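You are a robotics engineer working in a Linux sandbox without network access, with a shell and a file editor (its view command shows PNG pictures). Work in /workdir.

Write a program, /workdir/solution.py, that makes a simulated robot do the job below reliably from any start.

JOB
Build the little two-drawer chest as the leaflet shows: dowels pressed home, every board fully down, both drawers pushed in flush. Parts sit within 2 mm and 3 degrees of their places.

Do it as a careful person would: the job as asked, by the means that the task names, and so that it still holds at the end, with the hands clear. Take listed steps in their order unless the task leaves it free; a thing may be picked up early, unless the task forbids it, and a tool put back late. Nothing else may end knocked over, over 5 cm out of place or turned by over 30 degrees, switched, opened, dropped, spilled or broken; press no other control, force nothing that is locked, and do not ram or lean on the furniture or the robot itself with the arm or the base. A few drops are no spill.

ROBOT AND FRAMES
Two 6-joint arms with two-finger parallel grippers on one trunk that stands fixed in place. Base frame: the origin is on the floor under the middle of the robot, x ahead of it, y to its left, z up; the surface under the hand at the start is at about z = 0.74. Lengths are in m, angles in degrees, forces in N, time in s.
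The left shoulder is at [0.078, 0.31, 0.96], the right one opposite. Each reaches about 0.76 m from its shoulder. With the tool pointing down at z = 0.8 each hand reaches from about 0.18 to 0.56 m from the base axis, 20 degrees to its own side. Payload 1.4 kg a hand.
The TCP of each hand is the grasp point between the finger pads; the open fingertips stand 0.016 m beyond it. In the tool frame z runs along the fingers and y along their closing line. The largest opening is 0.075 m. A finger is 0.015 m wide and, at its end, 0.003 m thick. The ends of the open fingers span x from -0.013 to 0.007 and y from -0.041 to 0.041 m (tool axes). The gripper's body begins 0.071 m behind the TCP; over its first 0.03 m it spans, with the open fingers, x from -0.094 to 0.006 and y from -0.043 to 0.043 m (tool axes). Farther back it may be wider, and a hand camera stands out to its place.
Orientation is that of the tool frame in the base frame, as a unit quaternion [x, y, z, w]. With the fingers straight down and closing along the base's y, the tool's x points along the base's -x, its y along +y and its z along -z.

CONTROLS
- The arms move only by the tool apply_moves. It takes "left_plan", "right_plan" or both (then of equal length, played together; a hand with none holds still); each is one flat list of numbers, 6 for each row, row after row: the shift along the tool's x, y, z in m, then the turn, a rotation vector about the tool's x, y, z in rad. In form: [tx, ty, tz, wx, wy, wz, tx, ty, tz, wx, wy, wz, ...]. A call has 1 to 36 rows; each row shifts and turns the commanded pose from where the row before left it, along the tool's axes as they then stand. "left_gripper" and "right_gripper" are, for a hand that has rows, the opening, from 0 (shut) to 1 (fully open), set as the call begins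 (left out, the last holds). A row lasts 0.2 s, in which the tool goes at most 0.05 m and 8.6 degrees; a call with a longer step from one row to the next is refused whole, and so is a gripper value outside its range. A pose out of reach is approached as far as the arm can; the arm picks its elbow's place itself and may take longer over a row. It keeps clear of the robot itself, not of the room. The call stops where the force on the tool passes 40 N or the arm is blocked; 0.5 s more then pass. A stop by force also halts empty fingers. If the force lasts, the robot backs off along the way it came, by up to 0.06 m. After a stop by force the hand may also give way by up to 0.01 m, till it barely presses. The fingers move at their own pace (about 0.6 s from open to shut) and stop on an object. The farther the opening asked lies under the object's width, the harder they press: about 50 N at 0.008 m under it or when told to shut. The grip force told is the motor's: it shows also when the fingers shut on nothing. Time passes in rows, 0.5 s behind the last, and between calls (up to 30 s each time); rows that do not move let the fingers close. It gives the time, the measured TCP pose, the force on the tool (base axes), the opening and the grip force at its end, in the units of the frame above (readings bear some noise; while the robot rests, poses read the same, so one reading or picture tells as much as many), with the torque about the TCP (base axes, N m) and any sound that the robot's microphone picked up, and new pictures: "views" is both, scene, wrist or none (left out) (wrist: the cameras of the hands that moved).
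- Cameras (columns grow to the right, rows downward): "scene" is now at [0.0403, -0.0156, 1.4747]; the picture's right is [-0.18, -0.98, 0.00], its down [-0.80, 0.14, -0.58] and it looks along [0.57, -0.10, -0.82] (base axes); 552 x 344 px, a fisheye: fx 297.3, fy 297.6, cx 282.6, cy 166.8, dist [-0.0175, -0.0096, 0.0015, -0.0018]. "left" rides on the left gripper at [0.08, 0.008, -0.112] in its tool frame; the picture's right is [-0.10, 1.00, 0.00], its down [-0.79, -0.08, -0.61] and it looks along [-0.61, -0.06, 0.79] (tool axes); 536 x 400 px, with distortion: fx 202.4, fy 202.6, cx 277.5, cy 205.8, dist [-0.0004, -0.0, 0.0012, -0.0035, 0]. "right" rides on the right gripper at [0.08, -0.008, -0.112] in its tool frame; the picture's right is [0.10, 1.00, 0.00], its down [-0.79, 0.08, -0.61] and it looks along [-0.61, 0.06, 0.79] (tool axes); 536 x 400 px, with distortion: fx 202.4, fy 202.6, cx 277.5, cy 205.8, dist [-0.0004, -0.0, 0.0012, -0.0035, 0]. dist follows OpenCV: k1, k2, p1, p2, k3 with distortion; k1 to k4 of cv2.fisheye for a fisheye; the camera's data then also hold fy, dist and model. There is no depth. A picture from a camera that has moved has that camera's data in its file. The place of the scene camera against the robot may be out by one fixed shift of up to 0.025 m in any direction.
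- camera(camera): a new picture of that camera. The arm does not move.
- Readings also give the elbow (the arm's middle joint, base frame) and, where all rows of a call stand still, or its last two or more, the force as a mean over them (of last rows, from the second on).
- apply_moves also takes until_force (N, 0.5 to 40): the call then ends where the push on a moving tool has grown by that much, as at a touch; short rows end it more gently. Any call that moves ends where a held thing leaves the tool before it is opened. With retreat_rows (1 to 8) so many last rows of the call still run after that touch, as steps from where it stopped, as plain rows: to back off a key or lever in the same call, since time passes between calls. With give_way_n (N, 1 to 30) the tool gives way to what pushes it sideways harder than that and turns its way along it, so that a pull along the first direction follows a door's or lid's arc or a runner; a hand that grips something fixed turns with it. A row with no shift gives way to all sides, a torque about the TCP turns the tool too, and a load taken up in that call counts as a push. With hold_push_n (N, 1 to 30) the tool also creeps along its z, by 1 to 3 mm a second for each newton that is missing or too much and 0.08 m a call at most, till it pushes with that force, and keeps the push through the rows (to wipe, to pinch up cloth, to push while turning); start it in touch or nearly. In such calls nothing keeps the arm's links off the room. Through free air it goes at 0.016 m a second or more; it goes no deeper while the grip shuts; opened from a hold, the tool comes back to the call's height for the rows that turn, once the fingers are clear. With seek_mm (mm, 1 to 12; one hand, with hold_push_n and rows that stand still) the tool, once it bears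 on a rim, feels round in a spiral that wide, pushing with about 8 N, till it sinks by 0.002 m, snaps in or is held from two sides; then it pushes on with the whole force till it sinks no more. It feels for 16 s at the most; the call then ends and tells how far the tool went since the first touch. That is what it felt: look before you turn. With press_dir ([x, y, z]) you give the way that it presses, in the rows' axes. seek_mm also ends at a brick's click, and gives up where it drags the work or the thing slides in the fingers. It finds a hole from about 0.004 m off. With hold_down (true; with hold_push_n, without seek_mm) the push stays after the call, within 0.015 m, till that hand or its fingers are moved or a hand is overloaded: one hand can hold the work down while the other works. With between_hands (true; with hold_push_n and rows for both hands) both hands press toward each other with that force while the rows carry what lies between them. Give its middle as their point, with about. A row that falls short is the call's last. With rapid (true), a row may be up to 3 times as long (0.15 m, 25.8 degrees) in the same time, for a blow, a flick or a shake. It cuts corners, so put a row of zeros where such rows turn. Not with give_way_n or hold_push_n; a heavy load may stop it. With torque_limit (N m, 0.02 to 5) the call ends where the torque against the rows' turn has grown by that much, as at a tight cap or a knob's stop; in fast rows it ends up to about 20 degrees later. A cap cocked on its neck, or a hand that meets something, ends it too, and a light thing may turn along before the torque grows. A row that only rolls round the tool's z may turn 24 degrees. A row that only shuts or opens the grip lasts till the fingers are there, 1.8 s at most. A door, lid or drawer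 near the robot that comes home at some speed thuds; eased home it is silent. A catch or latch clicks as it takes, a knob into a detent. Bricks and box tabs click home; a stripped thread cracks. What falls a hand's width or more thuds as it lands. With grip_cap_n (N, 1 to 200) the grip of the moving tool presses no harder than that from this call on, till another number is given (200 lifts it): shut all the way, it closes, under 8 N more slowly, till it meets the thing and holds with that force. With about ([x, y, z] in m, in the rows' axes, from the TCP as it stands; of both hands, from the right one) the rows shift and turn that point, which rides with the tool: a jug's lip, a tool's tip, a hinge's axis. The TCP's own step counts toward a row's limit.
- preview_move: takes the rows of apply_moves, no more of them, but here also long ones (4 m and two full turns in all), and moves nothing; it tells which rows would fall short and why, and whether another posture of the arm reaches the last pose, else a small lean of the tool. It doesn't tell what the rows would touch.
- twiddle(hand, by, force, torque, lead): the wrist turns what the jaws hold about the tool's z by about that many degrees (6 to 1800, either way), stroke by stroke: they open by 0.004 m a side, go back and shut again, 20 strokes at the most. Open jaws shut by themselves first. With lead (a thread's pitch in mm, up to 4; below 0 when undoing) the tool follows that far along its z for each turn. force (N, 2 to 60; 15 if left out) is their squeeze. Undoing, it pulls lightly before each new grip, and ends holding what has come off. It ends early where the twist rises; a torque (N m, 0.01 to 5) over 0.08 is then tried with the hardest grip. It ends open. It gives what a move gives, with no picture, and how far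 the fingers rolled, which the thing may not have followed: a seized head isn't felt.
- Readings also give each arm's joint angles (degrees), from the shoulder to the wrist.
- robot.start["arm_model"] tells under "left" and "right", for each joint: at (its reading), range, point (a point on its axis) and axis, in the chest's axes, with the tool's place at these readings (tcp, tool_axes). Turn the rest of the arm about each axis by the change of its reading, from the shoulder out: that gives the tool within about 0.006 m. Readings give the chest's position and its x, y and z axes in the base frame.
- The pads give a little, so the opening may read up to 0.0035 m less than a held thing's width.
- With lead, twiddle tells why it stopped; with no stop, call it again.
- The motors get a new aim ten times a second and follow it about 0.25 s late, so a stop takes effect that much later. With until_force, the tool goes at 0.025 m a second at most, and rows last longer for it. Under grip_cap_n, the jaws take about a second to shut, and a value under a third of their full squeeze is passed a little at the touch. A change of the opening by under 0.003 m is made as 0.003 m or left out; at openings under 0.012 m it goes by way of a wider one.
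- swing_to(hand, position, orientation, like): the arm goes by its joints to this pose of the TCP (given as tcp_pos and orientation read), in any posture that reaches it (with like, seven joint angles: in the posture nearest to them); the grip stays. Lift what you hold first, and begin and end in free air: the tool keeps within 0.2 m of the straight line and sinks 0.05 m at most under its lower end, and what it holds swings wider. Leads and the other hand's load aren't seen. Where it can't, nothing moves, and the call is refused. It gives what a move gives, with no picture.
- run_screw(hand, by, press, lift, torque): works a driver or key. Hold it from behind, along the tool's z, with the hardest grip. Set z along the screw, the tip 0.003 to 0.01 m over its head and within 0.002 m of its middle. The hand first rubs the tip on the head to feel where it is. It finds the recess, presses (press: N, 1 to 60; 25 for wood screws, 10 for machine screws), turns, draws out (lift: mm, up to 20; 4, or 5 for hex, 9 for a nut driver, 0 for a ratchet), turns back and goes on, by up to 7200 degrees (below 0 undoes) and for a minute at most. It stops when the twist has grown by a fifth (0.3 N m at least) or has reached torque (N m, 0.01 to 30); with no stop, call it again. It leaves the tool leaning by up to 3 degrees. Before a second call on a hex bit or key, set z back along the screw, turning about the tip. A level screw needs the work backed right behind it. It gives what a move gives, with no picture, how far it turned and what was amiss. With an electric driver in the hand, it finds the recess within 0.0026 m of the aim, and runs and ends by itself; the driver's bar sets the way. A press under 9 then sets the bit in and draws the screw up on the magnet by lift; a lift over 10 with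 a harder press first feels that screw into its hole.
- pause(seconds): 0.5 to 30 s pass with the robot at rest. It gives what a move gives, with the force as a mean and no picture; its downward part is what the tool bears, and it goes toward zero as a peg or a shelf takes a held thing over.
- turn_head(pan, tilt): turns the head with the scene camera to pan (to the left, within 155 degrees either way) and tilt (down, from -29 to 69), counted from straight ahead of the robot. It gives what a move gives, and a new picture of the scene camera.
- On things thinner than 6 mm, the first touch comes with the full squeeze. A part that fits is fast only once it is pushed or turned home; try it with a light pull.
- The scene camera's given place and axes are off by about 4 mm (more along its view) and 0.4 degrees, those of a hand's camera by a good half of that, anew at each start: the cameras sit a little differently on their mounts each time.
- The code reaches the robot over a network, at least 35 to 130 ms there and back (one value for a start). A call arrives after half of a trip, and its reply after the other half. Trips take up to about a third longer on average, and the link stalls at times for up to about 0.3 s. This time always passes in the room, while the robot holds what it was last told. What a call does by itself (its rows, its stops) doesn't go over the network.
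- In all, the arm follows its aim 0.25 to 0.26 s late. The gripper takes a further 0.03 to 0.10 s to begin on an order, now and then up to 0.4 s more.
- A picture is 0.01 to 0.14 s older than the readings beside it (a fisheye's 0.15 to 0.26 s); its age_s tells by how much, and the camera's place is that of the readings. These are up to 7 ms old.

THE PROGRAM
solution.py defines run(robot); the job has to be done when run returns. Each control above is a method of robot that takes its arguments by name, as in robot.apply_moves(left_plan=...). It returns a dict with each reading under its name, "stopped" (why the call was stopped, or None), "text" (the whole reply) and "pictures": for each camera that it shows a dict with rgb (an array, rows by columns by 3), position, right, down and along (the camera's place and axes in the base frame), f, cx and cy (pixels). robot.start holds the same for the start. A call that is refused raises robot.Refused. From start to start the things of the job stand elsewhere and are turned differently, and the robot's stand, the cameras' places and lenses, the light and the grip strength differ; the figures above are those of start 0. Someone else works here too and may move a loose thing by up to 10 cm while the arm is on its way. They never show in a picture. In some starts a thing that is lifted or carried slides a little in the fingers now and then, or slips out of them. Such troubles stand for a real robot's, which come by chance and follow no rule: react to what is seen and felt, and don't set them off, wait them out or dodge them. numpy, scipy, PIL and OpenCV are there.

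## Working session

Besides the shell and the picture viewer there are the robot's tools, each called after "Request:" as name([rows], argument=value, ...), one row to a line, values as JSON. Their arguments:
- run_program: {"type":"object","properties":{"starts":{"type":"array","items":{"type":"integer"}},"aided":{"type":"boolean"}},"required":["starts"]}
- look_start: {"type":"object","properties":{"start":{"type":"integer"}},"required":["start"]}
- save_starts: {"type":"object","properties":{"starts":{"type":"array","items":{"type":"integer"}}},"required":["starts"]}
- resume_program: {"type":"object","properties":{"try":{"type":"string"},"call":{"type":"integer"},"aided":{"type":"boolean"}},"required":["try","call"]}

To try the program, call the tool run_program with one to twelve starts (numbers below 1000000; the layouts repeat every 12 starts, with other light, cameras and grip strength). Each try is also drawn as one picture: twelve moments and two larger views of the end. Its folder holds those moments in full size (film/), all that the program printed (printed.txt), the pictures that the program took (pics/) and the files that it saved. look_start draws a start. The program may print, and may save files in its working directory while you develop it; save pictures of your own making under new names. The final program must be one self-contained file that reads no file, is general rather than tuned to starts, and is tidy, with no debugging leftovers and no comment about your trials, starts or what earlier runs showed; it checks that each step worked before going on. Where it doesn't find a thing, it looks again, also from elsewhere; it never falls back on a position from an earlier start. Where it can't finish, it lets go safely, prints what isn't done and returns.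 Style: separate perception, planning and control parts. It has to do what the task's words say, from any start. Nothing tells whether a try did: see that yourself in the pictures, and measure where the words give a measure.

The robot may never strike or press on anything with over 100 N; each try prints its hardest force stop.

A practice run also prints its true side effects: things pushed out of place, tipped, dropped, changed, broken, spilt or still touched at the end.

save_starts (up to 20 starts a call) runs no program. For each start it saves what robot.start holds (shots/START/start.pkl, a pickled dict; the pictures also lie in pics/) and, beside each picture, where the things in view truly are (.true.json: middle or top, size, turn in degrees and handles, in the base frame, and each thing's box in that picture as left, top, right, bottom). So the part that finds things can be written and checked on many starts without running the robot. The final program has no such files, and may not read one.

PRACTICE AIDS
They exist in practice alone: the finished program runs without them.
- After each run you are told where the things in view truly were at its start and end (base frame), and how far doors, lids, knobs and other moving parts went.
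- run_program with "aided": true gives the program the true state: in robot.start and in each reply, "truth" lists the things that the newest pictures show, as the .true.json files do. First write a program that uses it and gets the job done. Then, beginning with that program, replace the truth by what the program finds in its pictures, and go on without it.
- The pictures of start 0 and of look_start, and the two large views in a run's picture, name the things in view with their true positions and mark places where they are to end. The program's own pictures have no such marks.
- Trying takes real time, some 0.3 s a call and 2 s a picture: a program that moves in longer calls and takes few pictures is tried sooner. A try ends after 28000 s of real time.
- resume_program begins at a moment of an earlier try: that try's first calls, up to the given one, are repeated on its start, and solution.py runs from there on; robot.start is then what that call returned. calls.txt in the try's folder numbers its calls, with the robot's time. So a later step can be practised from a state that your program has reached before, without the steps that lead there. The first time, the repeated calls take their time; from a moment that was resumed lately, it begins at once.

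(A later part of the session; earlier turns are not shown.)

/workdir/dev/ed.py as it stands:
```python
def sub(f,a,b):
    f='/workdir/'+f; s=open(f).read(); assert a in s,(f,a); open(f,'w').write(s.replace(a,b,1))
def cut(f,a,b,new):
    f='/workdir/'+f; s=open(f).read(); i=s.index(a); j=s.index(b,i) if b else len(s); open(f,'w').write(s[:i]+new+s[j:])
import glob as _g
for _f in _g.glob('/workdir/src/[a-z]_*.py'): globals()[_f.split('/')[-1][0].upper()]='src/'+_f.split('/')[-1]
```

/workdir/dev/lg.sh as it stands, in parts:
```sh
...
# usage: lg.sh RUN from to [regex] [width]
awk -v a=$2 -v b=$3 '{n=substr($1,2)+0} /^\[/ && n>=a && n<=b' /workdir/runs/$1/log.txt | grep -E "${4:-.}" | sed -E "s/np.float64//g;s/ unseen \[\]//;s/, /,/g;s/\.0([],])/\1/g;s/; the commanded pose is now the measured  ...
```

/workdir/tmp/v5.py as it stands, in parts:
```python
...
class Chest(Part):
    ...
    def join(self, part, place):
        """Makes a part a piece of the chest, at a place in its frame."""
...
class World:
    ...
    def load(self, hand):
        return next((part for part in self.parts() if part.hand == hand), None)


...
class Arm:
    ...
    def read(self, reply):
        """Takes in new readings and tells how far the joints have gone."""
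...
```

Request:
run_program(starts=[1044,1045,1046,1047,1048,1049,1050,1051,1052,1053,1054,1055])

```text
start 1044: the program ran to its end; ended at 1898 s after 975 calls; force stops 0; side effects: none; picture: runs/060_start1044/film.png
truly, at the start (base frame, m): chest plinth middle [0.62, 0.015, 0.757], turned -90.0 degrees; chest side middle [0.535, 0.294, 0.791], turned -90.0 degrees; chest partition middle [0.528, 0.2, 0.791], turned -90.0 degrees; chest side middle [0.535, 0.247, 0.791], turned -90.0 degrees; hardboard back middle [0.535, 0.337, 0.786], turned 0.0 degrees; chest top middle [0.435, 0.015, 0.794], turned -90.0 degrees; trinket drawer middle [0.451, -0.265, 0.785], turned -90.0 degrees; trinket drawer middle [0.623, -0.265, 0.785], turned -90.0 degrees; fluted dowel middle [0.46, -0.189, 0.753], turned 73.0 degrees; fluted dowel middle [0.534, -0.136, 0.753], turned 57.0 degrees; blue work board middle [0.535, 0.015, 0.757], turned -90.0 degrees; folded teal t-shirt middle [0.56, -0.483, 0.771], turned -89.0 degrees; folded teal t-shirt middle [0.568, -0.478, 0.75], turned -91.0 degrees
truly, at the end (base frame, m): chest plinth middle [0.616, 0.015, 0.757], turned -90.0 degrees; chest side middle [0.616, 0.143, 0.808], turned -90.0 degrees; chest partition middle [0.61, 0.015, 0.808], turned -90.0 degrees; chest side middle [0.615, -0.113, 0.808], turned -90.0 degrees; chest top middle [0.616, 0.015, 0.861], turned -90.0 degrees; trinket drawer middle [0.599, 0.079, 0.802], turned -90.0 degrees; trinket drawer middle [0.597, -0.048, 0.802], turned -89.0 degrees; folded teal t-shirt middle [0.56, -0.483, 0.771], turned -89.0 degrees; purple t-shirt middle [0.579, 0.557, 0.773], its own corners (two of the hem, then the upper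 outer ends) [[0.601, 0.501, 0.741], [0.554, 0.551, 0.741], [0.59, 0.663, 0.744], [0.615, 0.585, 0.741]], the middle of its top edge [0.609, 0.57, 0.802], 18% lying open; folded teal t-shirt middle [0.568, -0.478, 0.75], turned -91.0 degrees
Trying again: stopped in row 5 (left hand): the held thing left the tool
Trying again: no loose dowel can be taken
Trying again: the drawer has caught on its way in

start 1045: the program ran to its end; ended at 1969 s after 997 calls; force stops 0; side effects: none; picture: runs/060_start1045/film.png
truly, at the start (base frame, m): chest plinth middle [0.585, 0.1, 0.757], turned -90.0 degrees; chest side middle [0.5, 0.379, 0.791], turned -90.0 degrees; chest partition middle [0.493, 0.285, 0.791], turned -90.0 degrees; chest side middle [0.5, 0.332, 0.791], turned -90.0 degrees; hardboard back middle [0.5, 0.422, 0.786], turned 0.0 degrees; chest top middle [0.4, 0.1, 0.794], turned -90.0 degrees; trinket drawer middle [0.415, -0.18, 0.785], turned -90.0 degrees; trinket drawer middle [0.56, -0.184, 0.785], turned 174.0 degrees; fluted dowel middle [0.445, -0.107, 0.753], turned 38.0 degrees; fluted dowel middle [0.377, -0.053, 0.753], turned 71.0 degrees; fluted dowel middle [0.698, 0.02, 0.744], turned 135.0 degrees; fluted dowel middle [0.385, -0.107, 0.753], turned -83.0 degrees; blue work board middle [0.5, 0.1, 0.757], turned -90.0 degrees; purple t-shirt middle [0.529, 0.608, 0.773], its own corners (two of the hem, then the upper outer ends) [[0.551, 0.551, 0.741], [0.504, 0.601, 0.741], [0.539, 0.713, 0.744], [0.565, 0.636, 0.741]], the middle of its top edge [0.559, 0.62, 0.802], 18% lying open; folded teal t-shirt middle [0.51, -0.433, 0.771], turned -89.0 degrees; folded teal t-shirt middle [0.518, -0.428,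 0.75], turned -91.0 degrees
truly, at the end (base frame, m): chest plinth middle [0.579, 0.101, 0.757], turned -90.0 degrees; chest side middle [0.58, 0.228, 0.808], turned -91.0 degrees; chest partition middle [0.573, 0.101, 0.808], turned -91.0 degrees; chest side middle [0.578, -0.027, 0.808], turned -91.0 degrees; chest top middle [0.579, 0.101, 0.861], turned -90.0 degrees; trinket drawer middle [0.562, 0.164, 0.802], turned -91.0 degrees; trinket drawer middle [0.561, 0.037, 0.802], turned -90.0 degrees; folded teal t-shirt middle [0.51, -0.433, 0.771], turned -89.0 degrees; purple t-shirt middle [0.529, 0.608, 0.773], its own corners (two of the hem, then the upper outer ends) [[0.551, 0.551, 0.741], [0.504, 0.601, 0.741], [0.539, 0.713, 0.744], [0.565, 0.636, 0.741]], the middle of its top edge [0.559, 0.62, 0.802], 18% lying open; folded teal t-shirt middle [0.518, -0.428, 0.75], turned -91.0 degrees

start 1046: the program ran to its end; ended at 2202 s after 1067 calls; force stops 0; side effects: none; picture: runs/060_start1046/film.png
truly, at the start (base frame, m): chest plinth middle [0.585, 0.2, 0.757], turned -90.0 degrees; chest side middle [0.5, 0.479, 0.791], turned -90.0 degrees; chest partition middle [0.493, 0.385, 0.791], turned -90.0 degrees; chest side middle [0.5, 0.432, 0.791], turned -90.0 degrees; hardboard back middle [0.5, 0.522, 0.786], turned 0.0 degrees; chest top middle [0.4, 0.2, 0.794], turned -90.0 degrees; trinket drawer middle [0.394, -0.1, 0.785], turned -7.0 degrees; trinket drawer middle [0.587, -0.08, 0.785], turned -90.0 degrees; fluted dowel middle [0.48, 0.022, 0.767], turned -76.0 degrees; fluted dowel middle [0.437, -0.002, 0.753], turned 68.0 degrees; fluted dowel middle [0.58, 0.053, 0.753], turned 52.0 degrees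; blue work board middle [0.5, 0.2, 0.757], turned -90.0 degrees; folded teal t-shirt middle [0.51, -0.333, 0.771], turned -89.0 degrees; folded teal t-shirt middle [0.518, -0.328, 0.75], turned -91.0 degrees
truly, at the end (base frame, m): chest plinth middle [0.588, 0.2, 0.757], turned -90.0 degrees; chest side middle [0.587, 0.327, 0.808], turned -90.0 degrees; chest partition middle [0.581, 0.2, 0.808], turned -90.0 degrees; chest side middle [0.589, 0.072, 0.808], turned -90.0 degrees; chest top middle [0.587, 0.2, 0.861], turned -90.0 degrees; trinket drawer middle [0.57, 0.136, 0.802], turned -90.0 degrees; trinket drawer middle [0.57, 0.264, 0.802], turned -90.0 degrees; purple t-shirt middle [0.529, 0.707, 0.773], its own corners (two of the hem, then the upper outer ends) [[0.551, 0.651, 0.741], [0.504, 0.701, 0.741], [0.54, 0.813, 0.744], [0.565, 0.735, 0.741]], the middle of its top edge [0.559, 0.72, 0.802], 18% lying open; folded teal t-shirt middle [0.51, -0.333, 0.771], turned -89.0 degrees; folded teal t-shirt middle [0.518, -0.328, 0.75], turned -91.0 degrees; blue work board middle [0.501, 0.198, 0.757], turned -91.0 degrees
Trying again: the right fingers have missed their hold

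start 1047: the program ran to its end; ended at 1803 s after 938 calls; force stops 0; side effects: none; picture: runs/060_start1047/film.png
truly, at the start (base frame, m): chest plinth middle [0.6, 0.04, 0.757], turned -90.0 degrees; chest side middle [0.516, 0.32, 0.791], turned -90.0 degrees; chest partition middle [0.509, 0.226, 0.791], turned -90.0 degrees; chest side middle [0.516, 0.273, 0.791], turned -90.0 degrees; hardboard back middle [0.516, 0.363, 0.786], turned 0.0 degrees; chest top middle [0.415, 0.041, 0.794], turned -90.0 degrees; trinket drawer middle [0.447, -0.275, 0.785], turned -92.0 degrees; trinket drawer middle [0.601, -0.24, 0.785], turned -90.0 degrees; fluted dowel middle [0.508, -0.168, 0.753], turned -148.0 degrees; fluted dowel middle [0.691, -0.105, 0.753], turned 167.0 degrees; fluted dowel middle [0.648, -0.139, 0.753], turned 43.0 degrees; fluted dowel middle [0.457, -0.179, 0.753], turned -43.0 degrees; fluted dowel middle [0.396, -0.113, 0.753], turned 98.0 degrees; blue work board middle [0.515, 0.041, 0.757], turned -90.0 degrees
truly, at the end (base frame, m): chest plinth middle [0.601, 0.04, 0.757], turned -90.0 degrees; chest side middle [0.602, 0.167, 0.808], turned -91.0 degrees; chest partition middle [0.594, 0.039, 0.808], turned -91.0 degrees; chest side middle [0.6, -0.088, 0.808], turned -91.0 degrees; chest top middle [0.6, 0.04, 0.861], turned -91.0 degrees; trinket drawer middle [0.583, -0.024, 0.802], turned -90.0 degrees; trinket drawer middle [0.583, 0.104, 0.802], turned -91.0 degrees; folded teal t-shirt middle [0.51, -0.483, 0.771], turned -89.0 degrees; purple t-shirt middle [0.529, 0.557, 0.773], its own corners (two of the hem, then the upper outer ends) [[0.551, 0.501, 0.741], [0.504, 0.551, 0.741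], [0.54, 0.663, 0.744], [0.565, 0.585, 0.741]], the middle of its top edge [0.559, 0.57, 0.802], 18% lying open; folded teal t-shirt middle [0.518, -0.478, 0.75], turned -91.0 degrees

start 1048: the program ran to its end; ended at 2159 s after 1110 calls; force stops 0; side effects: none; picture: runs/060_start1048/film.png
truly, at the start (base frame, m): chest plinth middle [0.584, 0.198, 0.757], turned -89.0 degrees; chest side middle [0.493, 0.475, 0.791], turned -89.0 degrees; chest partition middle [0.488, 0.381, 0.791], turned -89.0 degrees; chest side middle [0.494, 0.428, 0.791], turned -89.0 degrees; hardboard back middle [0.492, 0.518, 0.786], turned 1.0 degrees; chest top middle [0.399, 0.193, 0.794], turned -89.0 degrees; trinket drawer middle [0.377, -0.116, 0.785], turned -76.0 degrees; trinket drawer middle [0.542, -0.086, 0.785], turned 17.0 degrees; fluted dowel middle [0.437, -0.013, 0.753], turned 87.0 degrees; fluted dowel middle [0.398, -0.015, 0.753], turned -171.0 degrees; fluted dowel middle [0.474, 0.041, 0.753], turned 84.0 degrees; fluted dowel middle [0.702, 0.056, 0.744], turned -166.0 degrees; blue work board middle [0.499, 0.196, 0.757], turned -89.0 degrees; folded teal t-shirt middle [0.51, -0.333, 0.771], turned -89.0 degrees; folded teal t-shirt middle [0.518, -0.328, 0.75], turned -91.0 degrees
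truly, at the end (base frame, m): chest plinth middle [0.578, 0.194, 0.757], turned -89.0 degrees; chest side middle [0.577, 0.322, 0.808], turned -90.0 degrees; chest partition middle [0.571, 0.194, 0.808], turned -88.0 degrees; chest side middle [0.58, 0.067, 0.808], turned -89.0 degrees; chest top middle [0.578, 0.194, 0.861], turned -89.0 degrees; trinket drawer middle [0.561, 0.13, 0.802], turned -89.0 degrees; trinket drawer middle [0.558, 0.257, 0.802], turned -88.0 degrees; purple t-shirt middle [0.529, 0.707, 0.773], its own corners (two of the hem, then the upper outer ends) [[0.551, 0.651, 0.741], [0.504, 0.701, 0.741], [0.54, 0.813, 0.744], [0.565, 0.735, 0.741]], the middle of its top edge [0.559, 0.72, 0.802], 18% lying open; folded teal t-shirt middle [0.51, -0.333, 0.771], turned -89.0 degrees; folded teal t-shirt middle [0.518, -0.328, 0.75], turned -91.0 degrees; blue work board middle [0.492, 0.194, 0.757], turned -89.0 degrees

start 1049: the program ran to its end; ended at 1864 s after 916 calls; force stops 0; side effects: none; picture: runs/060_start1049/film.png
truly, at the start (base frame, m): chest plinth middle [0.597, 0.155, 0.757], turned -91.0 degrees; chest side middle [0.518, 0.436, 0.791], turned -91.0 degrees; chest partition middle [0.51, 0.342, 0.791], turned -91.0 degrees; chest side middle [0.517, 0.389, 0.791], turned -91.0 degrees; hardboard back middle [0.519, 0.479, 0.786], turned -1.0 degrees; chest top middle [0.412, 0.159, 0.794], turned -91.0 degrees; trinket drawer middle [0.421, -0.121, 0.785], turned -91.0 degrees; trinket drawer middle [0.613, -0.173, 0.785], turned -96.0 degrees; fluted dowel middle [0.408, -0.019, 0.767], turned -91.0 degrees; fluted dowel middle [0.487, -0.048, 0.753], turned 76.0 degrees; fluted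 dowel middle [0.497, 0.025, 0.753], turned 10.0 degrees; folded teal t-shirt middle [0.51, -0.383, 0.771], turned -89.0 degrees; folded teal t-shirt middle [0.518, -0.378, 0.75], turned -91.0 degrees; purple t-shirt middle [0.529, 0.657, 0.773], its own corners (two of the hem, then the upper outer ends) [[0.551, 0.601, 0.741], [0.504, 0.651, 0.741], [0.54, 0.763, 0.744], [0.565, 0.685, 0.741]], the middle of its top edge [0.559, 0.67, 0.802], 18% lying open
truly, at the end (base frame, m): chest plinth middle [0.59, 0.154, 0.757], turned -91.0 degrees; chest side middle [0.593, 0.282, 0.808], turned -91.0 degrees; chest partition middle [0.584, 0.155, 0.808], turned -90.0 degrees; chest side middle [0.588, 0.027, 0.808], turned -91.0 degrees; chest top middle [0.59, 0.155, 0.861], turned -91.0 degrees; trinket drawer middle [0.574, 0.218, 0.802], turned -90.0 degrees; trinket drawer middle [0.571, 0.091, 0.802], turned -91.0 degrees; folded teal t-shirt middle [0.51, -0.383, 0.771], turned -89.0 degrees; purple t-shirt middle [0.529, 0.657, 0.773], its own corners (two of the hem, then the upper outer ends) [[0.551, 0.601, 0.741], [0.504, 0.651, 0.741], [0.54, 0.763, 0.744], [0.565, 0.685, 0.741]], the middle of its top edge [0.559, 0.67, 0.802], 18% lying open; folded teal t-shirt middle [0.518, -0.378, 0.75], turned -91.0 degrees

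start 1050: the program ran to its end; ended at 1877 s after 979 calls; force stops 0; side effects: none; picture: runs/060_start1050/film.png
truly, at the start (base frame, m): chest plinth middle [0.588, -0.048, 0.757], turned -92.0 degrees; chest side middle [0.512, 0.234, 0.791], turned -92.0 degrees; chest partition middle [0.503, 0.14, 0.791], turned -92.0 degrees; chest side middle [0.511, 0.187, 0.791], turned -92.0 degrees; hardboard back middle [0.514, 0.277, 0.786], turned -2.0 degrees; chest top middle [0.403, -0.041, 0.794], turned -92.0 degrees; trinket drawer middle [0.401, -0.335, 0.785], turned -156.0 degrees; trinket drawer middle [0.58, -0.328, 0.785], turned -92.0 degrees; fluted dowel middle [0.42, -0.194, 0.753], turned 112.0 degrees; fluted dowel middle [0.537, -0.196, 0.753], turned 50.0 degrees; fluted dowel middle [0.682, -0.267, 0.75], turned -33.0 degrees; purple t-shirt middle [0.529, 0.457, 0.773], its own corners (two of the hem, then the upper outer ends) [[0.551, 0.401, 0.741], [0.504, 0.451, 0.741], [0.54, 0.563, 0.744], [0.565, 0.485, 0.741]], the middle of its top edge [0.559, 0.47, 0.802], 18% lying open; blue work board middle [0.503, -0.045, 0.757], turned -92.0 degrees
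truly, at the end (base frame, m): chest plinth middle [0.584, -0.041, 0.757], turned -91.0 degrees; chest side middle [0.587, 0.087, 0.808], turned -91.0 degrees; chest partition middle [0.578, -0.041, 0.808], turned -91.0 degrees; chest side middle [0.582, -0.169, 0.808], turned -91.0 degrees; chest top middle [0.584, -0.041, 0.861], turned -91.0 degrees; trinket drawer middle [0.568, 0.023, 0.802], turned -91.0 degrees; trinket drawer middle [0.564, -0.105, 0.802], turned -90.0 degrees; folded teal t-shirt middle [0.51, -0.583, 0.771], turned -89.0 degrees; purple t-shirt middle [0.529, 0.457, 0.773], its own corners (two of the hem, then the upper outer ends) [[0.551, 0.401, 0.741], [0.504, 0.451, 0.741], [0.54, 0.563, 0.744], [0.565, 0.485, 0.741]], the middle of its top edge [0.559, 0.47, 0.802], 18% lying open; folded teal t-shirt middle [0.518, -0.578, 0.75], turned -91.0 degrees

start 1051: the program ran to its end; ended at 2121 s after 1132 calls; force stops 0; side effects: none; picture: runs/060_start1051/film.png
truly, at the start (base frame, m): chest plinth middle [0.571, 0.168, 0.757], turned -89.0 degrees; chest side middle [0.482, 0.446, 0.791], turned -89.0 degrees; chest partition middle [0.477, 0.352, 0.791], turned -89.0 degrees; chest side middle [0.483, 0.399, 0.791], turned -89.0 degrees; hardboard back middle [0.482, 0.489, 0.786], turned 1.0 degrees; chest top middle [0.386, 0.166, 0.794], turned -89.0 degrees; trinket drawer middle [0.404, -0.114, 0.785], turned -89.0 degrees; trinket drawer middle [0.607, -0.119, 0.785], turned -146.0 degrees; fluted dowel middle [0.395, -0.045, 0.753], turned 62.0 degrees; fluted dowel middle [0.659, -0.006, 0.753], turned -97.0 degrees; fluted dowel middle [0.436, 0.008, 0.753], turned -91.0 degrees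; fluted dowel middle [0.678, 0.117, 0.744], turned 14.0 degrees; fluted dowel middle [0.416, -0.034, 0.753], turned 76.0 degrees; blue work board middle [0.486, 0.167, 0.757], turned -89.0 degrees; folded teal t-shirt middle [0.51, -0.383, 0.771], turned -89.0 degrees
truly, at the end (base frame, m): chest plinth middle [0.57, 0.168, 0.757], turned -90.0 degrees; chest side middle [0.57, 0.296, 0.808], turned -90.0 degrees; chest partition middle [0.564, 0.168, 0.808], turned -90.0 degrees; chest side middle [0.57, 0.041, 0.808], turned -89.0 degrees; chest top middle [0.569, 0.168, 0.861], turned -90.0 degrees; trinket drawer middle [0.552, 0.104, 0.802], turned -90.0 degrees; trinket drawer middle [0.552, 0.232, 0.802], turned -90.0 degrees; folded teal t-shirt middle [0.51, -0.383, 0.771], turned -89.0 degrees; purple t-shirt middle [0.529, 0.658, 0.773], its own corners (two of the hem, then the upper outer ends) [[0.551, 0.601, 0.741], [0.504, 0.651, 0.741], [0.539, 0.763, 0.744], [0.565, 0.686, 0.741]], the middle of its top edge [0.559, 0.67, 0.802], 18% lying open; folded teal t-shirt middle [0.518, -0.378, 0.75], turned -91.0 degrees; blue work board middle [0.485, 0.168, 0.757], turned -90.0 degrees
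Trying again: the dowel has not found its hole
Trying again: the back has not found its grooves
Trying again: the drawer has caught on its way in

start 1052: the program ran to its end; ended at 1819 s after 932 calls; force stops 0; side effects: none; picture: runs/060_start1052/film.png
truly, at the start (base frame, m): chest plinth middle [0.6, -0.012, 0.757], turned -91.0 degrees; chest side middle [0.521, 0.269, 0.791], turned -91.0 degrees; chest partition middle [0.512, 0.175, 0.791], turned -91.0 degrees; chest side middle [0.52, 0.222, 0.791], turned -91.0 degrees; hardboard back middle [0.522, 0.312, 0.786], turned -1.0 degrees; chest top middle [0.415, -0.008, 0.794], turned -91.0 degrees; trinket drawer middle [0.425, -0.288, 0.785], turned -91.0 degrees; trinket drawer middle [0.568, -0.29, 0.785], turned 178.0 degrees; fluted dowel middle [0.429, -0.216, 0.753], turned 95.0 degrees; fluted dowel middle [0.628, -0.167, 0.753], turned 60.0 degrees; fluted dowel middle [0.597, -0.163, 0.753], turned 101.0 degrees; fluted dowel middle [0.651, -0.228, 0.753], turned 146.0 degrees; purple t-shirt middle [0.529, 0.507, 0.773], its own corners (two of the hem, then the upper outer ends) [[0.551, 0.451, 0.741], [0.504, 0.501, 0.741], [0.54, 0.613, 0.744], [0.565, 0.535, 0.741]], the middle of its top edge [0.559, 0.52, 0.802], 18% lying open; blue work board middle [0.515, -0.01, 0.757], turned -91.0 degrees; folded teal t-shirt middle [0.51, -0.533, 0.771], turned -89.0 degrees; folded teal t-shirt middle [0.518, -0.528, 0.75], turned -91.0 degrees
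truly, at the end (base frame, m): chest plinth middle [0.598, -0.013, 0.757], turned -91.0 degrees; chest side middle [0.601, 0.115, 0.808], turned -91.0 degrees; chest partition middle [0.592, -0.013, 0.808], turned -91.0 degrees; chest side middle [0.595, -0.141, 0.808], turned -92.0 degrees; chest top middle [0.598, -0.013, 0.861], turned -91.0 degrees; trinket drawer middle [0.582, 0.051, 0.802], turned -91.0 degrees; trinket drawer middle [0.577, -0.076, 0.802], turned -93.0 degrees; folded teal t-shirt middle [0.51, -0.533, 0.771], turned -89.0 degrees; purple t-shirt middle [0.529, 0.507, 0.773], its own corners (two of the hem, then the upper outer ends) [[0.551, 0.451, 0.741], [0.504, 0.501, 0.741], [0.54, 0.613, 0.744], [0.565, 0.535, 0.741]], the middle of its top edge [0.559, 0.52, 0.802], 18% lying open; folded teal t-shirt middle [0.518, -0.528, 0.75], turned -91.0 degrees

start 1053: the program ran to its end; ended at 1818 s after 917 calls; force stops 0; side effects: none; picture: runs/060_start1053/film.png
truly, at the start (base frame, m): chest plinth middle [0.585, 0.1, 0.757], turned -90.0 degrees; chest side middle [0.5, 0.379, 0.791], turned -90.0 degrees; chest partition middle [0.494, 0.285, 0.791], turned -90.0 degrees; chest side middle [0.5, 0.332, 0.791], turned -90.0 degrees; hardboard back middle [0.5, 0.422, 0.786], turned 0.0 degrees; chest top middle [0.4, 0.1, 0.794], turned -90.0 degrees; trinket drawer middle [0.415, -0.18, 0.785], turned -90.0 degrees; trinket drawer middle [0.582, -0.2, 0.785], turned 78.0 degrees; fluted dowel middle [0.492, -0.018, 0.753], turned -57.0 degrees; fluted dowel middle [0.442, -0.048, 0.753], turned -50.0 degrees; fluted dowel middle [0.478, -0.049, 0.753], turned 87.0 degrees; fluted dowel middle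 [0.522, -0.103, 0.753], turned 95.0 degrees; folded teal t-shirt middle [0.51, -0.433, 0.771], turned -89.0 degrees; blue work board middle [0.5, 0.1, 0.757], turned -90.0 degrees; folded teal t-shirt middle [0.518, -0.428, 0.75], turned -91.0 degrees
truly, at the end (base frame, m): chest plinth middle [0.584, 0.1, 0.757], turned -90.0 degrees; chest side middle [0.584, 0.228, 0.808], turned -90.0 degrees; chest partition middle [0.578, 0.1, 0.808], turned -90.0 degrees; chest side middle [0.584, -0.028, 0.808], turned -90.0 degrees; chest top middle [0.583, 0.1, 0.861], turned -90.0 degrees; trinket drawer middle [0.567, 0.164, 0.802], turned -90.0 degrees; trinket drawer middle [0.566, 0.037, 0.802], turned -91.0 degrees; folded teal t-shirt middle [0.51, -0.433, 0.771], turned -89.0 degrees; purple t-shirt middle [0.529, 0.607, 0.773], its own corners (two of the hem, then the upper outer ends) [[0.551, 0.551, 0.741], [0.504, 0.601, 0.741], [0.54, 0.713, 0.744], [0.565, 0.635, 0.741]], the middle of its top edge [0.559, 0.62, 0.802], 18% lying open; folded teal t-shirt middle [0.518, -0.428, 0.75], turned -91.0 degrees
Trying again: the back has not found the first groove

start 1054: the program ran to its end; ended at 2085 s after 1043 calls; force stops 0; side effects: none; picture: runs/060_start1054/film.png
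truly, at the start (base frame, m): chest plinth middle [0.585, -0.05, 0.757], turned -90.0 degrees; chest side middle [0.5, 0.229, 0.791], turned -90.0 degrees; chest partition middle [0.493, 0.135, 0.791], turned -90.0 degrees; chest side middle [0.5, 0.182, 0.791], turned -90.0 degrees; hardboard back middle [0.5, 0.272, 0.786], turned 0.0 degrees; chest top middle [0.4, -0.05, 0.794], turned -90.0 degrees; trinket drawer middle [0.397, -0.354, 0.785], turned -157.0 degrees; trinket drawer middle [0.687, -0.346, 0.785], turned -104.0 degrees; fluted dowel middle [0.416, -0.201, 0.753], turned -71.0 degrees; fluted dowel middle [0.44, -0.228, 0.767], turned -90.0 degrees; fluted dowel middle [0.498, -0.277, 0.753], turned -57.0 degrees; fluted dowel middle [0.557, -0.292, 0.753], turned -79.0 degrees; fluted dowel middle [0.707, -0.133, 0.744], turned -21.0 degrees; purple t-shirt middle [0.529, 0.457, 0.773], its own corners (two of the hem, then the upper outer ends) [[0.551, 0.401, 0.741], [0.504, 0.451, 0.741], [0.54, 0.563, 0.744], [0.565, 0.485, 0.741]], the middle of its top edge [0.559, 0.47, 0.802], 18% lying open; blue work board middle [0.5, -0.05, 0.757], turned -90.0 degrees
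truly, at the end (base frame, m): chest plinth middle [0.579, -0.051, 0.757], turned -89.0 degrees; chest side middle [0.576, 0.077, 0.808], turned -89.0 degrees; chest partition middle [0.572, -0.051, 0.808], turned -88.0 degrees; chest side middle [0.581, -0.178, 0.808], turned -89.0 degrees; chest top middle [0.578, -0.05, 0.861], turned -89.0 degrees; trinket drawer middle [0.56, 0.014, 0.802], turned -89.0 degrees; trinket drawer middle [0.56, -0.115, 0.802], turned -87.0 degrees; folded teal t-shirt middle [0.51, -0.583, 0.771], turned -89.0 degrees; purple t-shirt middle [0.529, 0.457, 0.773], its own corners (two of the hem, then the upper outer ends) [[0.551, 0.401, 0.741], [0.504, 0.451, 0.741], [0.54, 0.563, 0.744], [0.565, 0.485, 0.741]], the middle of its top edge [0.559, 0.47, 0.802], 18% lying open; folded teal t-shirt middle [0.518, -0.578, 0.75], turned -91.0 degrees
Trying again: the dowel has not found its hole
Trying again: the top is not fully down
Trying again: the top is not fully down

start 1055: the program ran to its end; ended at 2121 s after 1044 calls; force stops 0; side effects: none; picture: runs/060_start1055/film.png
truly, at the start (base frame, m): chest plinth middle [0.635, -0.05, 0.757], turned -90.0 degrees; chest side middle [0.55, 0.229, 0.791], turned -90.0 degrees; chest partition middle [0.543, 0.135, 0.791], turned -90.0 degrees; chest side middle [0.55, 0.182, 0.791], turned -90.0 degrees; hardboard back middle [0.55, 0.272, 0.786], turned 0.0 degrees; chest top middle [0.45, -0.05, 0.794], turned -90.0 degrees; trinket drawer middle [0.424, -0.352, 0.785], turned -138.0 degrees; trinket drawer middle [0.642, -0.362, 0.785], turned -101.0 degrees; fluted dowel middle [0.552, -0.256, 0.753], turned 55.0 degrees; fluted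 dowel middle [0.703, -0.229, 0.753], turned -54.0 degrees; fluted dowel middle [0.45, -0.205, 0.753], turned 82.0 degrees; fluted dowel middle [0.743, -0.127, 0.744], turned 2.0 degrees; fluted dowel middle [0.556, -0.204, 0.753], turned 70.0 degrees; blue work board middle [0.55, -0.05, 0.757], turned -90.0 degrees; purple t-shirt middle [0.579, 0.457, 0.773], its own corners (two of the hem, then the upper outer ends) [[0.601, 0.401, 0.741], [0.554, 0.451, 0.741], [0.59, 0.563, 0.744], [0.615, 0.485, 0.741]], the middle of its top edge [0.609, 0.47, 0.802], 18% lying open
truly, at the end (base frame, m): chest plinth middle [0.629, -0.053, 0.757], turned -90.0 degrees; chest side middle [0.629, 0.075, 0.808], turned -90.0 degrees; chest partition middle [0.622, -0.053, 0.808], turned -91.0 degrees; chest side middle [0.628, -0.181, 0.808], turned -90.0 degrees; chest top middle [0.628, -0.053, 0.861], turned -90.0 degrees; trinket drawer middle [0.611, 0.011, 0.802], turned -91.0 degrees; trinket drawer middle [0.61, -0.116, 0.802], turned -90.0 degrees; folded teal t-shirt middle [0.56, -0.583, 0.771], turned -89.0 degrees; purple t-shirt middle [0.579, 0.457, 0.773], its own corners (two of the hem, then the upper outer ends) [[0.601, 0.401, 0.741], [0.554, 0.451, 0.741], [0.59, 0.563, 0.744], [0.615, 0.485, 0.741]], the middle of its top edge [0.609, 0.47, 0.802], 18% lying open; folded teal t-shirt middle [0.568, -0.578, 0.75], turned -91.0 degrees
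```

```bash
cd /workdir && cmp solution.py tmp/v5.py && cat > /tmp/m.py <<'E'
import numpy as np
# plinth, left side, partition, right side, top, drawer, drawer (mm), drawer turns
D={
1032:"619 15 620 143 613 15 619 -113 619 15 602 79 601 -49 -91 -90",
1033:"579 100 579 228 572 100 578 -28 578 100 561 164 561 37 -90 -91",
1034:"587 202 586 330 580 202 588 74 586 202 569 266 570 138 -90 -89",
1035:"597 42 599 170 591 42 596 -86 597 42 580 106 578 -22 -91 -90",
1036:"581 196 579 324 575 196 583 69 581 196 562 261 563 132 -90 -88",
1037:"593 154 597 282 587 154 590 26 593 154 577 218 574 90 -92 -91",
1038:"589 -46 591 82 582 -46 587 -173 588 -46 571 19 570 -109 -92 -90",
1039:"570 169 568 297 563 169 571 41 569 169 551 232 553 105 -89 -89",
1040:"601 -15 604 113 594 -15 597 -143 600 -15 585 49 581 -78 -92 -91",
1041:"586 98 588 225 580 98 585 -31 586 97 568 162 568 34 -92 -91",
1042:"592 -53 591 75 585 -53 592 -181 591 -53 574 11 575 -117 -89 -89",
1043:"638 -52 639 76 631 -52 637 -180 637 -52 621 12 620 -116 -91 -90",
1044:"616 15 616 143 610 15 615 -113 616 15 599 79 597 -48 -90 -89",
1045:"579 101 580 228 573 101 578 -27 579 101 562 164 561 37 -91 -90",
1046:"588 200 587 327 581 200 589 72 587 200 570 264 570 136 -90 -90",
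1047:"601 40 602 167 594 39 600 -88 600 40 583 104 583 -24 -91 -90",
1048:"578 194 577 322 571 194 580 67 578 194 558 257 561 130 -88 -89",
1049:"590 154 593 282 584 155 588 27 590 155 574 218 571 91 -90 -91",
1050:"584 -41 587 87 578 -41 582 -169 584 -41 568 23 564 -105 -91 -90",
1051:"570 168 570 296 564 168 570 41 569 168 552 232 552 104 -90 -90",
1052:"598 -13 601 115 592 -13 595 -141 598 -13 582 51 577 -76 -91 -93",
1053:"584 100 584 228 578 100 584 -28 583 100 567 164 566 37 -90 -91",
1054:"579 -51 576 77 572 -51 581 -178 578 -50 560 14 560 -115 -89 -87",
1055:"629 -53 629 75 622 -53 628 -181 628 -53 611 11 610 -116 -91 -90"}
P=np.array([[0,0],[0,127.5],[-6.65,0],[0,-127.5],[-0.4,0]])
for s,t in D.items():
    v=np.array(t.split(),float); Q=v[:14].reshape(7,2); a=np.arctan2(-(Q[1,0]-Q[3,0]),Q[1,1]-Q[3,1])
    R=np.array([[np.cos(a),-np.sin(a)],[np.sin(a),np.cos(a)]]); o=(Q[:5]-P@R.T).mean(0); L=(Q-o)@R
    e=L[5:]-[[-18.15,63.75],[-18.15,-63.75]]
    print(s,'boards max',np.abs(L[:5]-P).max().round(1),'drawers (deep+,side)',e.round(1).tolist(),'turn',(v[14:]+90-np.degrees(a)).round(1).tolist())
E
python3 /tmp/m.py; cat dev/ends.py | head -30; python3 dev/ends.py 051 | cut -c1-200; sed -n 98,160p src/n_drawers.py
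```

```text
1032 boards max 0.5 drawers (deep+,side) [[0.5, 0.2], [-0.0, -0.3]] turn [-0.8, 0.2]
1033 boards max 0.5 drawers (deep+,side) [[0.3, 0.2], [0.8, 0.7]] turn [0.2, -0.8]
1034 boards max 0.5 drawers (deep+,side) [[0.8, 0.4], [0.8, -0.1]] turn [-0.4, 0.6]
1035 boards max 0.5 drawers (deep+,side) [[-0.0, 0.1], [-0.5, -0.5]] turn [-0.3, 0.7]
1036 boards max 0.4 drawers (deep+,side) [[-0.0, 1.3], [-1.1, -0.2]] turn [-0.9, 1.1]
1037 boards max 0.6 drawers (deep+,side) [[-0.0, -0.2], [0.5, -0.7]] turn [-0.4, 0.6]
1038 boards max 0.4 drawers (deep+,side) [[-0.7, 0.8], [0.3, 0.3]] turn [-1.1, 0.9]
1039 boards max 0.5 drawers (deep+,side) [[0.3, -0.6], [0.8, -0.1]] turn [0.3, 0.3]
1040 boards max 0.6 drawers (deep+,side) [[0.8, -0.2], [0.3, 0.3]] turn [-0.4, 0.6]
1041 boards max 0.9 drawers (deep+,side) [[-1.0, 0.6], [0.5, 0.2]] turn [-1.3, -0.3]
1042 boards max 0.5 drawers (deep+,side) [[0.8, 0.3], [1.3, -0.2]] turn [0.8, 0.8]
1043 boards max 0.5 drawers (deep+,side) [[0.8, 0.1], [0.8, -0.4]] turn [-0.6, 0.4]
1044 boards max 0.6 drawers (deep+,side) [[0.9, 0.2], [-0.6, 0.7]] turn [0.2, 1.2]
1045 boards max 0.4 drawers (deep+,side) [[0.4, -0.7], [0.4, -0.2]] turn [-0.6, 0.4]
1046 boards max 0.4 drawers (deep+,side) [[0.8, 0.6], [-0.2, 0.1]] turn [-0.4, -0.4]
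1047 boards max 0.6 drawers (deep+,side) [[-0.2, 0.5], [0.8, 0.0]] turn [-0.6, 0.4]
1048 boards max 0.6 drawers (deep+,side) [[-1.3, -0.7], [0.2, -0.3]] turn [1.3, 0.3]
1049 boards max 0.6 drawers (deep+,side) [[0.5, -0.7], [-0.0, -0.2]] turn [1.1, 0.1]
1050 boards max 0.6 drawers (deep+,side) [[0.5, -0.1], [-1.0, -0.6]] turn [0.1, 1.1]
1051 boards max 0.6 drawers (deep+,side) [[0.1, 0.1], [0.1, -0.4]] turn [0.0, 0.0]
1052 boards max 0.6 drawers (deep+,side) [[0.4, -0.1], [-1.6, 0.3]] turn [0.3, -1.7]
1053 boards max 0.6 drawers (deep+,side) [[1.1, 0.2], [0.1, 0.8]] turn [0.0, -1.0]
1054 boards max 0.6 drawers (deep+,side) [[0.8, 1.2], [-1.7, -0.3]] turn [-0.1, 1.9]
1055 boards max 0.5 drawers (deep+,side) [[0.3, 0.2], [-0.2, 0.7]] turn [-0.8, 0.2]
import sys,glob,pickle,re,numpy as np
for f in sorted(sum([glob.glob(f'/workdir/runs/{p}*/log.txt') for p in sys.argv[1:]],[])):
    t=open(f).read()
    if 'checkpoint <lambda>' not in t: continue
    L=pickle.load(open(f[:-3]+'pkl','rb'))
    dz=[eval(m)[2] for m in re.findall(r'== join dowel \(.*?\]\) \((\[.*?\]),',t)]
    est=[(eval(m[0])[0]+67.5,eval(m[1])[2]) for m in re.findall(r'== join drawer \((\[.*?\]), (\[.*?\])\)',t)]
    i0=int(re.findall(r'\[(\d+) \S+ checkpoint slide_drawers_in',t)[0])
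    rows={}
    for c in L[i0:]:
        T=c[2].get('truth',[])
        g=lambda n:sorted([x['centre'] for x in T if n in x['name']],key=lambda c:c[1])
        pl,top,s,p,d=g('plinth'),g('chest top'),g('side'),g('partition'),g('drawer')
        if len(s)==2 and pl and top and len(d)==2:
            s=np.array(s); ey=s[1]-s[0]; ey/=np.linalg.norm(ey); ex=np.cross(ey,[0,0,1]); c0=np.mean([pl[0],top[0],s[0],s[1]],axis=0)
            rows[str((pl,d))]=[(np.array(x)-c0)@e*1000 for x in d for e in (ex,ey)]
    r=np.array(list(rows.values()))
    print(f[14:-8],'dowel z',[round(z) for z in dz],'est',np.round(est,1).tolist(),'true',len(r),(r.mean(axis=0)+[18.15,63.75,18.15,-63.75]).round(1) if len(r) else '', 'troubles',t.count('TROUBLE'))
051_start229 dowel z [21, 21, 21, 21, 21, 21] est [[-0.7, -1.3], [-0.4, 0.2]] true 10 [-0.7  0.1  0.9  0.3] troubles 3
051_start230 dowel z [21, 21, 21, 21, 21, 21] est [[-0.8, 1.4], [-0.5, 0.0]] true 10 [-1.1 -0.2 -0.6  0.6] troubles 4
051_start231 dowel z [21, 21, 21, 21, 21, 21] est [[-0.8, 1.4], [-0.5, -0.2]] true 11 [-1.2 -0.4  0.8 -0.7] troubles 2
051_start232 dowel z [21, 21, 21, 21, 21, 21] est [[-0.5, -1.0], [0.4, 0.7]] true 11 [-0.7 -0.1  0.6  0.3] troubles 1
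051_start233 dowel z [21, 21, 21, 21, 21, 21] est [[-0.8, 1.1], [-0.4, -1.1]] true 11 [-1.3 -0.6  0.7  0.6] troubles 0
051_start234 dowel z [21, 21, 21, 21, 21, 21] est [[-0.3, 0.3], [-0.6, -1.2]] true 10 [ 0.6  0.3 -0.8  0.4] troubles 3
051_start236 dowel z [21, 21, 21, 21, 21, 21] est [[-0.8, -0.1], [-1.0, -0.7]] true 11 [ 0.6  0.1 -0.8  0.2] troubles 1
051_start237 dowel z [21, 21, 21, 21, 21, 21] est [[-0.1, -0.1], [-0.1, -0.6]] true 10 [ 0.9 -0.4 -0.5  0.3] troubles 2
051_start238 dowel z [21, 21, 21, 21, 21, 21] est [[-0.3, 0.8], [-1.2, -1.0]] true 11 [ 0.9  0.5 -0.6  0.5] troubles 0
051_start240 dowel z [21, 21, 21, 21, 21, 21] est [[-0.9, -1.0], [-0.9, -1.5]] true 12 [-0.9  0.2 -1.1  0.4] troubles 0
        # The edges of a drawer that has gone in too far are easily taken for those of the bay.
        starts = [drawer.pose @ pose((deeper, 0, 0)) for deeper in (0, 0.0025, 0.0045)]
        twin = likeliest(picture, drawer, self.world.besides(drawer), starts, spread(1, 0.8, 0.2, 0.1, 0.1, 0.4))
        if self.depth(twin) > CHEST_FRONT + 0.0023:
            drawer.pose = twin.pose
        return CHEST_FRONT - apply(inverse(self.chest.pose) @ drawer.pose, DRAWER_EDGES)[:, 0]

    def close(self, drawer):
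        """Pushes on a drawer unless it is flush; one that has gone in too far is left for later, and drawn out again then."""
        self.bay = self.sunken.get(drawer, self.bay)
        proud = self.measure(drawer)
        if proud.mean() > (0.0009 if self.pushes < 2 else 0.0014):
            self.pushes += 1
            return self.push(drawer, proud)
        if proud.mean() > -0.0012:
            self.chest.join(drawer, flush(self.bay))
        elif drawer in self.sunken:
            return self.pull(drawer)
        else:
            self.sunken[drawer] = self.bay
        self.empty, self.pushes = [bay for bay in self.empty if bay != self.bay], 0
        return None

    def push(self, drawer, proud):
        """Pushes on the drawer's edge that stands out most, until the fingers meet the board beside it."""
        chest, out = self.chest, proud.max()
        places = [chest.pose @ pose((-gap, 0, 0)) for gap in (0.008, out + 0.01)]
        choices = [self.plan.either(front_touches(point), places, [drawer]) for point in apply(flush(self.bay), DRAWER_EDGES)]
        choice = choices[np.argmax([choice.score for choice in choices] + 2000 * proud)]
        if not choice:
            raise Trouble('no hand can push the drawer')
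        hand, ahead = choice.hand, chest.pose[:3, 0]
        self.rig.go(hand, chest.pose @ shifted(choice.tool, (-out - 0.015, 0, 0.01)), 0.0)
        self.bench.line_up(hand, lambda: chest.pose @ choice.tool, out + 0.008, way=-ahead, within=0.0012)
        tool = chest.pose @ choice.tool
        if out > 0.008:
            self.rig.glide(hand, shifted(tool, -0.005 * ahead), 0.004)
            self.rig.settle(hand, shifted(tool, -0.004 * ahead), within=0.0012, tries=2, way=ahead)
        self.rig.glide(hand, tool, 0.002, force=3 * ahead)
        self.rig.relax(hand)
        self.rig.glide(hand, shifted(tool, (-0.025, 0, 0.02)))
        drawer.pose = chest.pose @ flush(self.bay)
        drawer.doubt(IN_BAY)
        chest.stir(1)

    def pull(self, drawer):
        """Draws a drawer that has gone in too far out again by its knob."""
        choice = self.plan.either(KNOB_GRIPS, [drawer.pose, shifted(drawer.pose, (-0.012, 0, 0))], [drawer])
        if not choice:
            raise Trouble('no hand can pull the drawer')
        hand, back = choice.hand, -0.012 * self.chest.pose[:3, 0]
        self.rig.go(hand, raised(drawer.pose @ choice.tool, 0.035), choice.opening)
        self.bench.line_up(hand, lambda: drawer.pose @ choice.tool, 0.02, within=0.0012)
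        self.rig.glide(hand, drawer.pose @ choice.tool)
        self.bench.grip(hand, choice.width)
        self.rig.glide(hand, shifted(drawer.pose @ choice.tool, back), 0.003)
        self.rig.relax(hand)
        self.rig.release(hand, choice.opening)
        drawer.pose = shifted(drawer.pose, back)
        drawer.doubt(IN_BAY)
        self.rig.rise(hand, 0.035)
```

```bash
cd /workdir && python3 - <<'E'
import glob,os,json
for s in (1052,1054):
    fs=sorted((int(os.path.basename(f).split('_')[0]),os.path.basename(f).split('_')[1][0],f) for f in glob.glob(f'/workdir/runs/060_start{s}/pics/*.json'))
    print(s,' '.join(f"{n}{c}:{json.load(open(f))['position'][1]:.2f}" for n,c,f in fs[-62:]))
E
grep -h "== push \|== join drawer" runs/051_start2{30,31,33,38,40}/log.txt | sed 's/np.float64//g; s/, /,/g' | cut -c1-100
```

```text
1052 781r:-0.22 791l:0.16 791r:-0.22 794r:-0.19 796r:-0.15 798r:-0.15 801r:-0.15 804r:-0.15 806r:-0.16 808l:0.24 808r:-0.16 812l:0.24 812r:-0.16 821l:0.24 821r:-0.15 824r:0.01 827r:-0.09 829r:-0.25 833r:-0.25 836r:-0.25 839r:-0.25 841r:-0.16 843r:-0.16 845l:0.19 845r:-0.16 848l:0.19 848r:-0.16 860r:-0.16 862r:0.03 866l:0.07 870l:0.07 879r:-0.12 881r:-0.44 886r:-0.44 888r:-0.44 891r:-0.44 893r:-0.37 895r:-0.37 899r:-0.37 901r:-0.26 903r:-0.26 906r:-0.26 909r:-0.26 911r:-0.07 913r:-0.05 915l:0.32 915r:-0.05 923l:0.32 923r:-0.05 936r:-0.06 938r:-0.06 943l:0.08 952l:0.05 958l:0.19 963l:0.04 965l:0.19 967l:0.19 971r:-0.22 973r:-0.21 976r:-0.21 996l:0.19 997r:-0.22
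1054 905r:-0.18 908r:-0.18 910r:-0.18 912l:0.10 912r:-0.18 916l:0.10 916r:-0.18 924l:0.10 924r:-0.18 927r:0.03 929r:-0.43 931r:-0.43 933r:-0.43 936r:-0.43 938r:-0.23 940r:-0.23 943l:0.12 943r:-0.23 948l:0.12 948r:-0.23 950l:0.12 950r:-0.23 962r:-0.22 964r:-0.10 966r:-0.25 971r:-0.25 979r:-0.19 981r:-0.25 983r:-0.25 985r:-0.25 990r:-0.25 993r:-0.25 997r:-0.25 1001r:-0.25 1003r:-0.26 1005r:-0.30 1007r:-0.30 1009r:-0.30 1012r:-0.30 1015r:-0.07 1017r:-0.07 1019l:0.28 1019r:-0.07 1021l:0.28 1021r:-0.07 1026l:0.28 1026r:-0.07 1038r:-0.07 1042l:0.03 1044l:0.13 1050l:0.14 1052l:0.14 1061r:0.09 1068l:0.03 1071l:0.02 1077r:-0.04 1080l:0.13 1082l:0.13 1087r:-0.25 1090r:-0.25 1107l:0.13 1108r:-0.25
[985 1970s] == push [34.2,33.6] ([-102.1,-62.8,16.9],[-0.0,1.0,-0.3]) ([34.9,-63.6,53.0],1.0,0) ([87
[1000 2007s] == join drawer ([-68.3,-64.8,16.6],[0.1,0.0,1.4]) ([68.9,-63.2,53.0],2.0,0) ([86.6,1.9,
[1064 2141s] == push [17.1,20.3] ([-86.2,62.9,17.4],[0.1,0.1,1.6]) ([51.1,65.1,53.0],2.0,0) ([87.0,1
[1075 2164s] == join drawer ([-68.0,63.8,16.5],[0.0,-0.3,0.0]) ([68.2,65.8,53.0],0.0,0) ([85.6,1.9,0
[804 1505s] == push [31.7,31.1] ([-98.9,-64.8,17.0],[0.0,0.0,-0.3]) ([37.0,-65.0,53.0],0.0,0) ([85.0
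[819 1539s] == join drawer ([-68.3,-65.5,17.0],[0.0,0.1,1.4]) ([66.0,-64.0,53.0],1.0,0) ([85.8,-1.0,
[857 1616s] == push [30.2,29.2] ([-97.1,64.7,16.8],[-0.0,-0.1,-0.5]) ([39.0,64.0,53.0],0.0,0) ([85.0
[872 1657s] == push [-0.5,2.4] ([-68.5,62.6,17.0],[0.0,0.0,1.5]) ([67.0,63.0,53.0],1.0,0) ([85.0,0.0
[884 1688s] == join drawer ([-68.0,63.6,16.9],[0.1,-0.3,-0.2]) ([68.0,63.0,53.0],0.0,0) ([86.3,0.9,0
[804 1605s] == push [29.2,28.7] ([-96.5,-62.3,16.8],[0.1,0.1,-0.3]) ([38.1,-63.3,53.0],-1.0,0) ([85.
[819 1646s] == join drawer ([-68.3,-64.8,17.2],[-0.1,0.1,1.1]) ([66.1,-64.9,53.0],1.0,0) ([85.5,0.1,
[874 1758s] == push [31.8,33.8] ([-100.3,62.7,16.9],[0.0,-0.1,1.0]) ([35.9,62.6,53.0],1.0,0) ([86.0,
[888 1786s] == push [2.3,1.0] ([-68.9,65.0,17.0],[0.0,-0.3,-0.6]) ([66.9,63.2,53.0],-2.0,0) ([86.0,-
[898 1810s] == join drawer ([-67.9,63.8,16.9],[0.0,-0.1,-1.1]) ([68.9,63.2,53.0],-1.0,0) ([86.1,1.2,
[811 1542s] == push [31.4,30.5] ([-99.3,-62.7,16.4],[-0.0,1.0,-0.5]) ([36.0,-63.0,53.0],0.0,0) ([85.
[826 1572s] == push [0.6,2.8] ([-68.8,-63.4,17.3],[0.1,-0.6,1.2]) ([67.0,-64.0,53.0],2.0,0) ([85.0,0
[840 1609s] == join drawer ([-67.8,-63.3,16.9],[-0.0,0.0,0.8]) ([69.0,-63.0,53.0],1.0,0) ([84.5,-0.3
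[889 1698s] == push [32.0,33.0] ([-99.9,64.0,16.9],[0.1,-0.1,0.5]) ([35.0,64.0,53.0],0.0,0) ([85.0,0
[903 1738s] == push [0.9,1.5] ([-68.6,63.0,17.1],[0.1,-0.1,0.3]) ([67.0,64.0,53.0],-1.0,0) ([85.0,0.
[912 1766s] == join drawer ([-68.7,65.4,17.4],[-0.0,-0.1,-1.0]) ([67.0,64.0,53.0],-1.0,0) ([85.5,-0.
[838 1590s] == push [31.2,31.8] ([-99.0,-64.4,16.9],[0.1,-0.0,0.3]) ([36.0,-64.0,53.0],0.0,0) ([86.0
[853 1630s] == join drawer ([-68.4,-64.6,17.3],[0.1,0.1,-1.0]) ([67.0,-64.0,53.0],-2.0,0) ([85.4,0.6
[915 1746s] == push [31.9,33.1] ([-100.0,63.4,16.8],[0.0,-0.0,0.6]) ([36.0,64.0,53.0],0.0,0) ([86.0,
[927 1783s] == join drawer ([-68.4,65.4,16.9],[0.2,0.1,-1.5]) ([67.0,64.0,53.0],-2.0,0) ([85.7,0.5,0
```

```bash
cd /workdir && cat > /tmp/e2.py <<'E'
exec(open('/workdir/dev/ed.py').read())
sub(N,"""        if proud.mean() > (0.0009 if self.pushes < 2 else 0.0014):
""","""        improvable = self.pushes < 2 and (proud.mean() > 0.0009 or proud.max() > 0.0017)
        if improvable or proud.mean() > 0.0014:
""")
E
python3 /tmp/e2.py && cat src/*.py > solution.py && cp solution.py tmp/v6.py && python3 -m py_compile solution.py && awk 'length>130' solution.py | wc -l && diff tmp/v5.py tmp/v6.py
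```

```text
0
3390c3390,3391
<         if proud.mean() > (0.0009 if self.pushes < 2 else 0.0014):
---
>         improvable = self.pushes < 2 and (proud.mean() > 0.0009 or proud.max() > 0.0017)
>         if improvable or proud.mean() > 0.0014:
```

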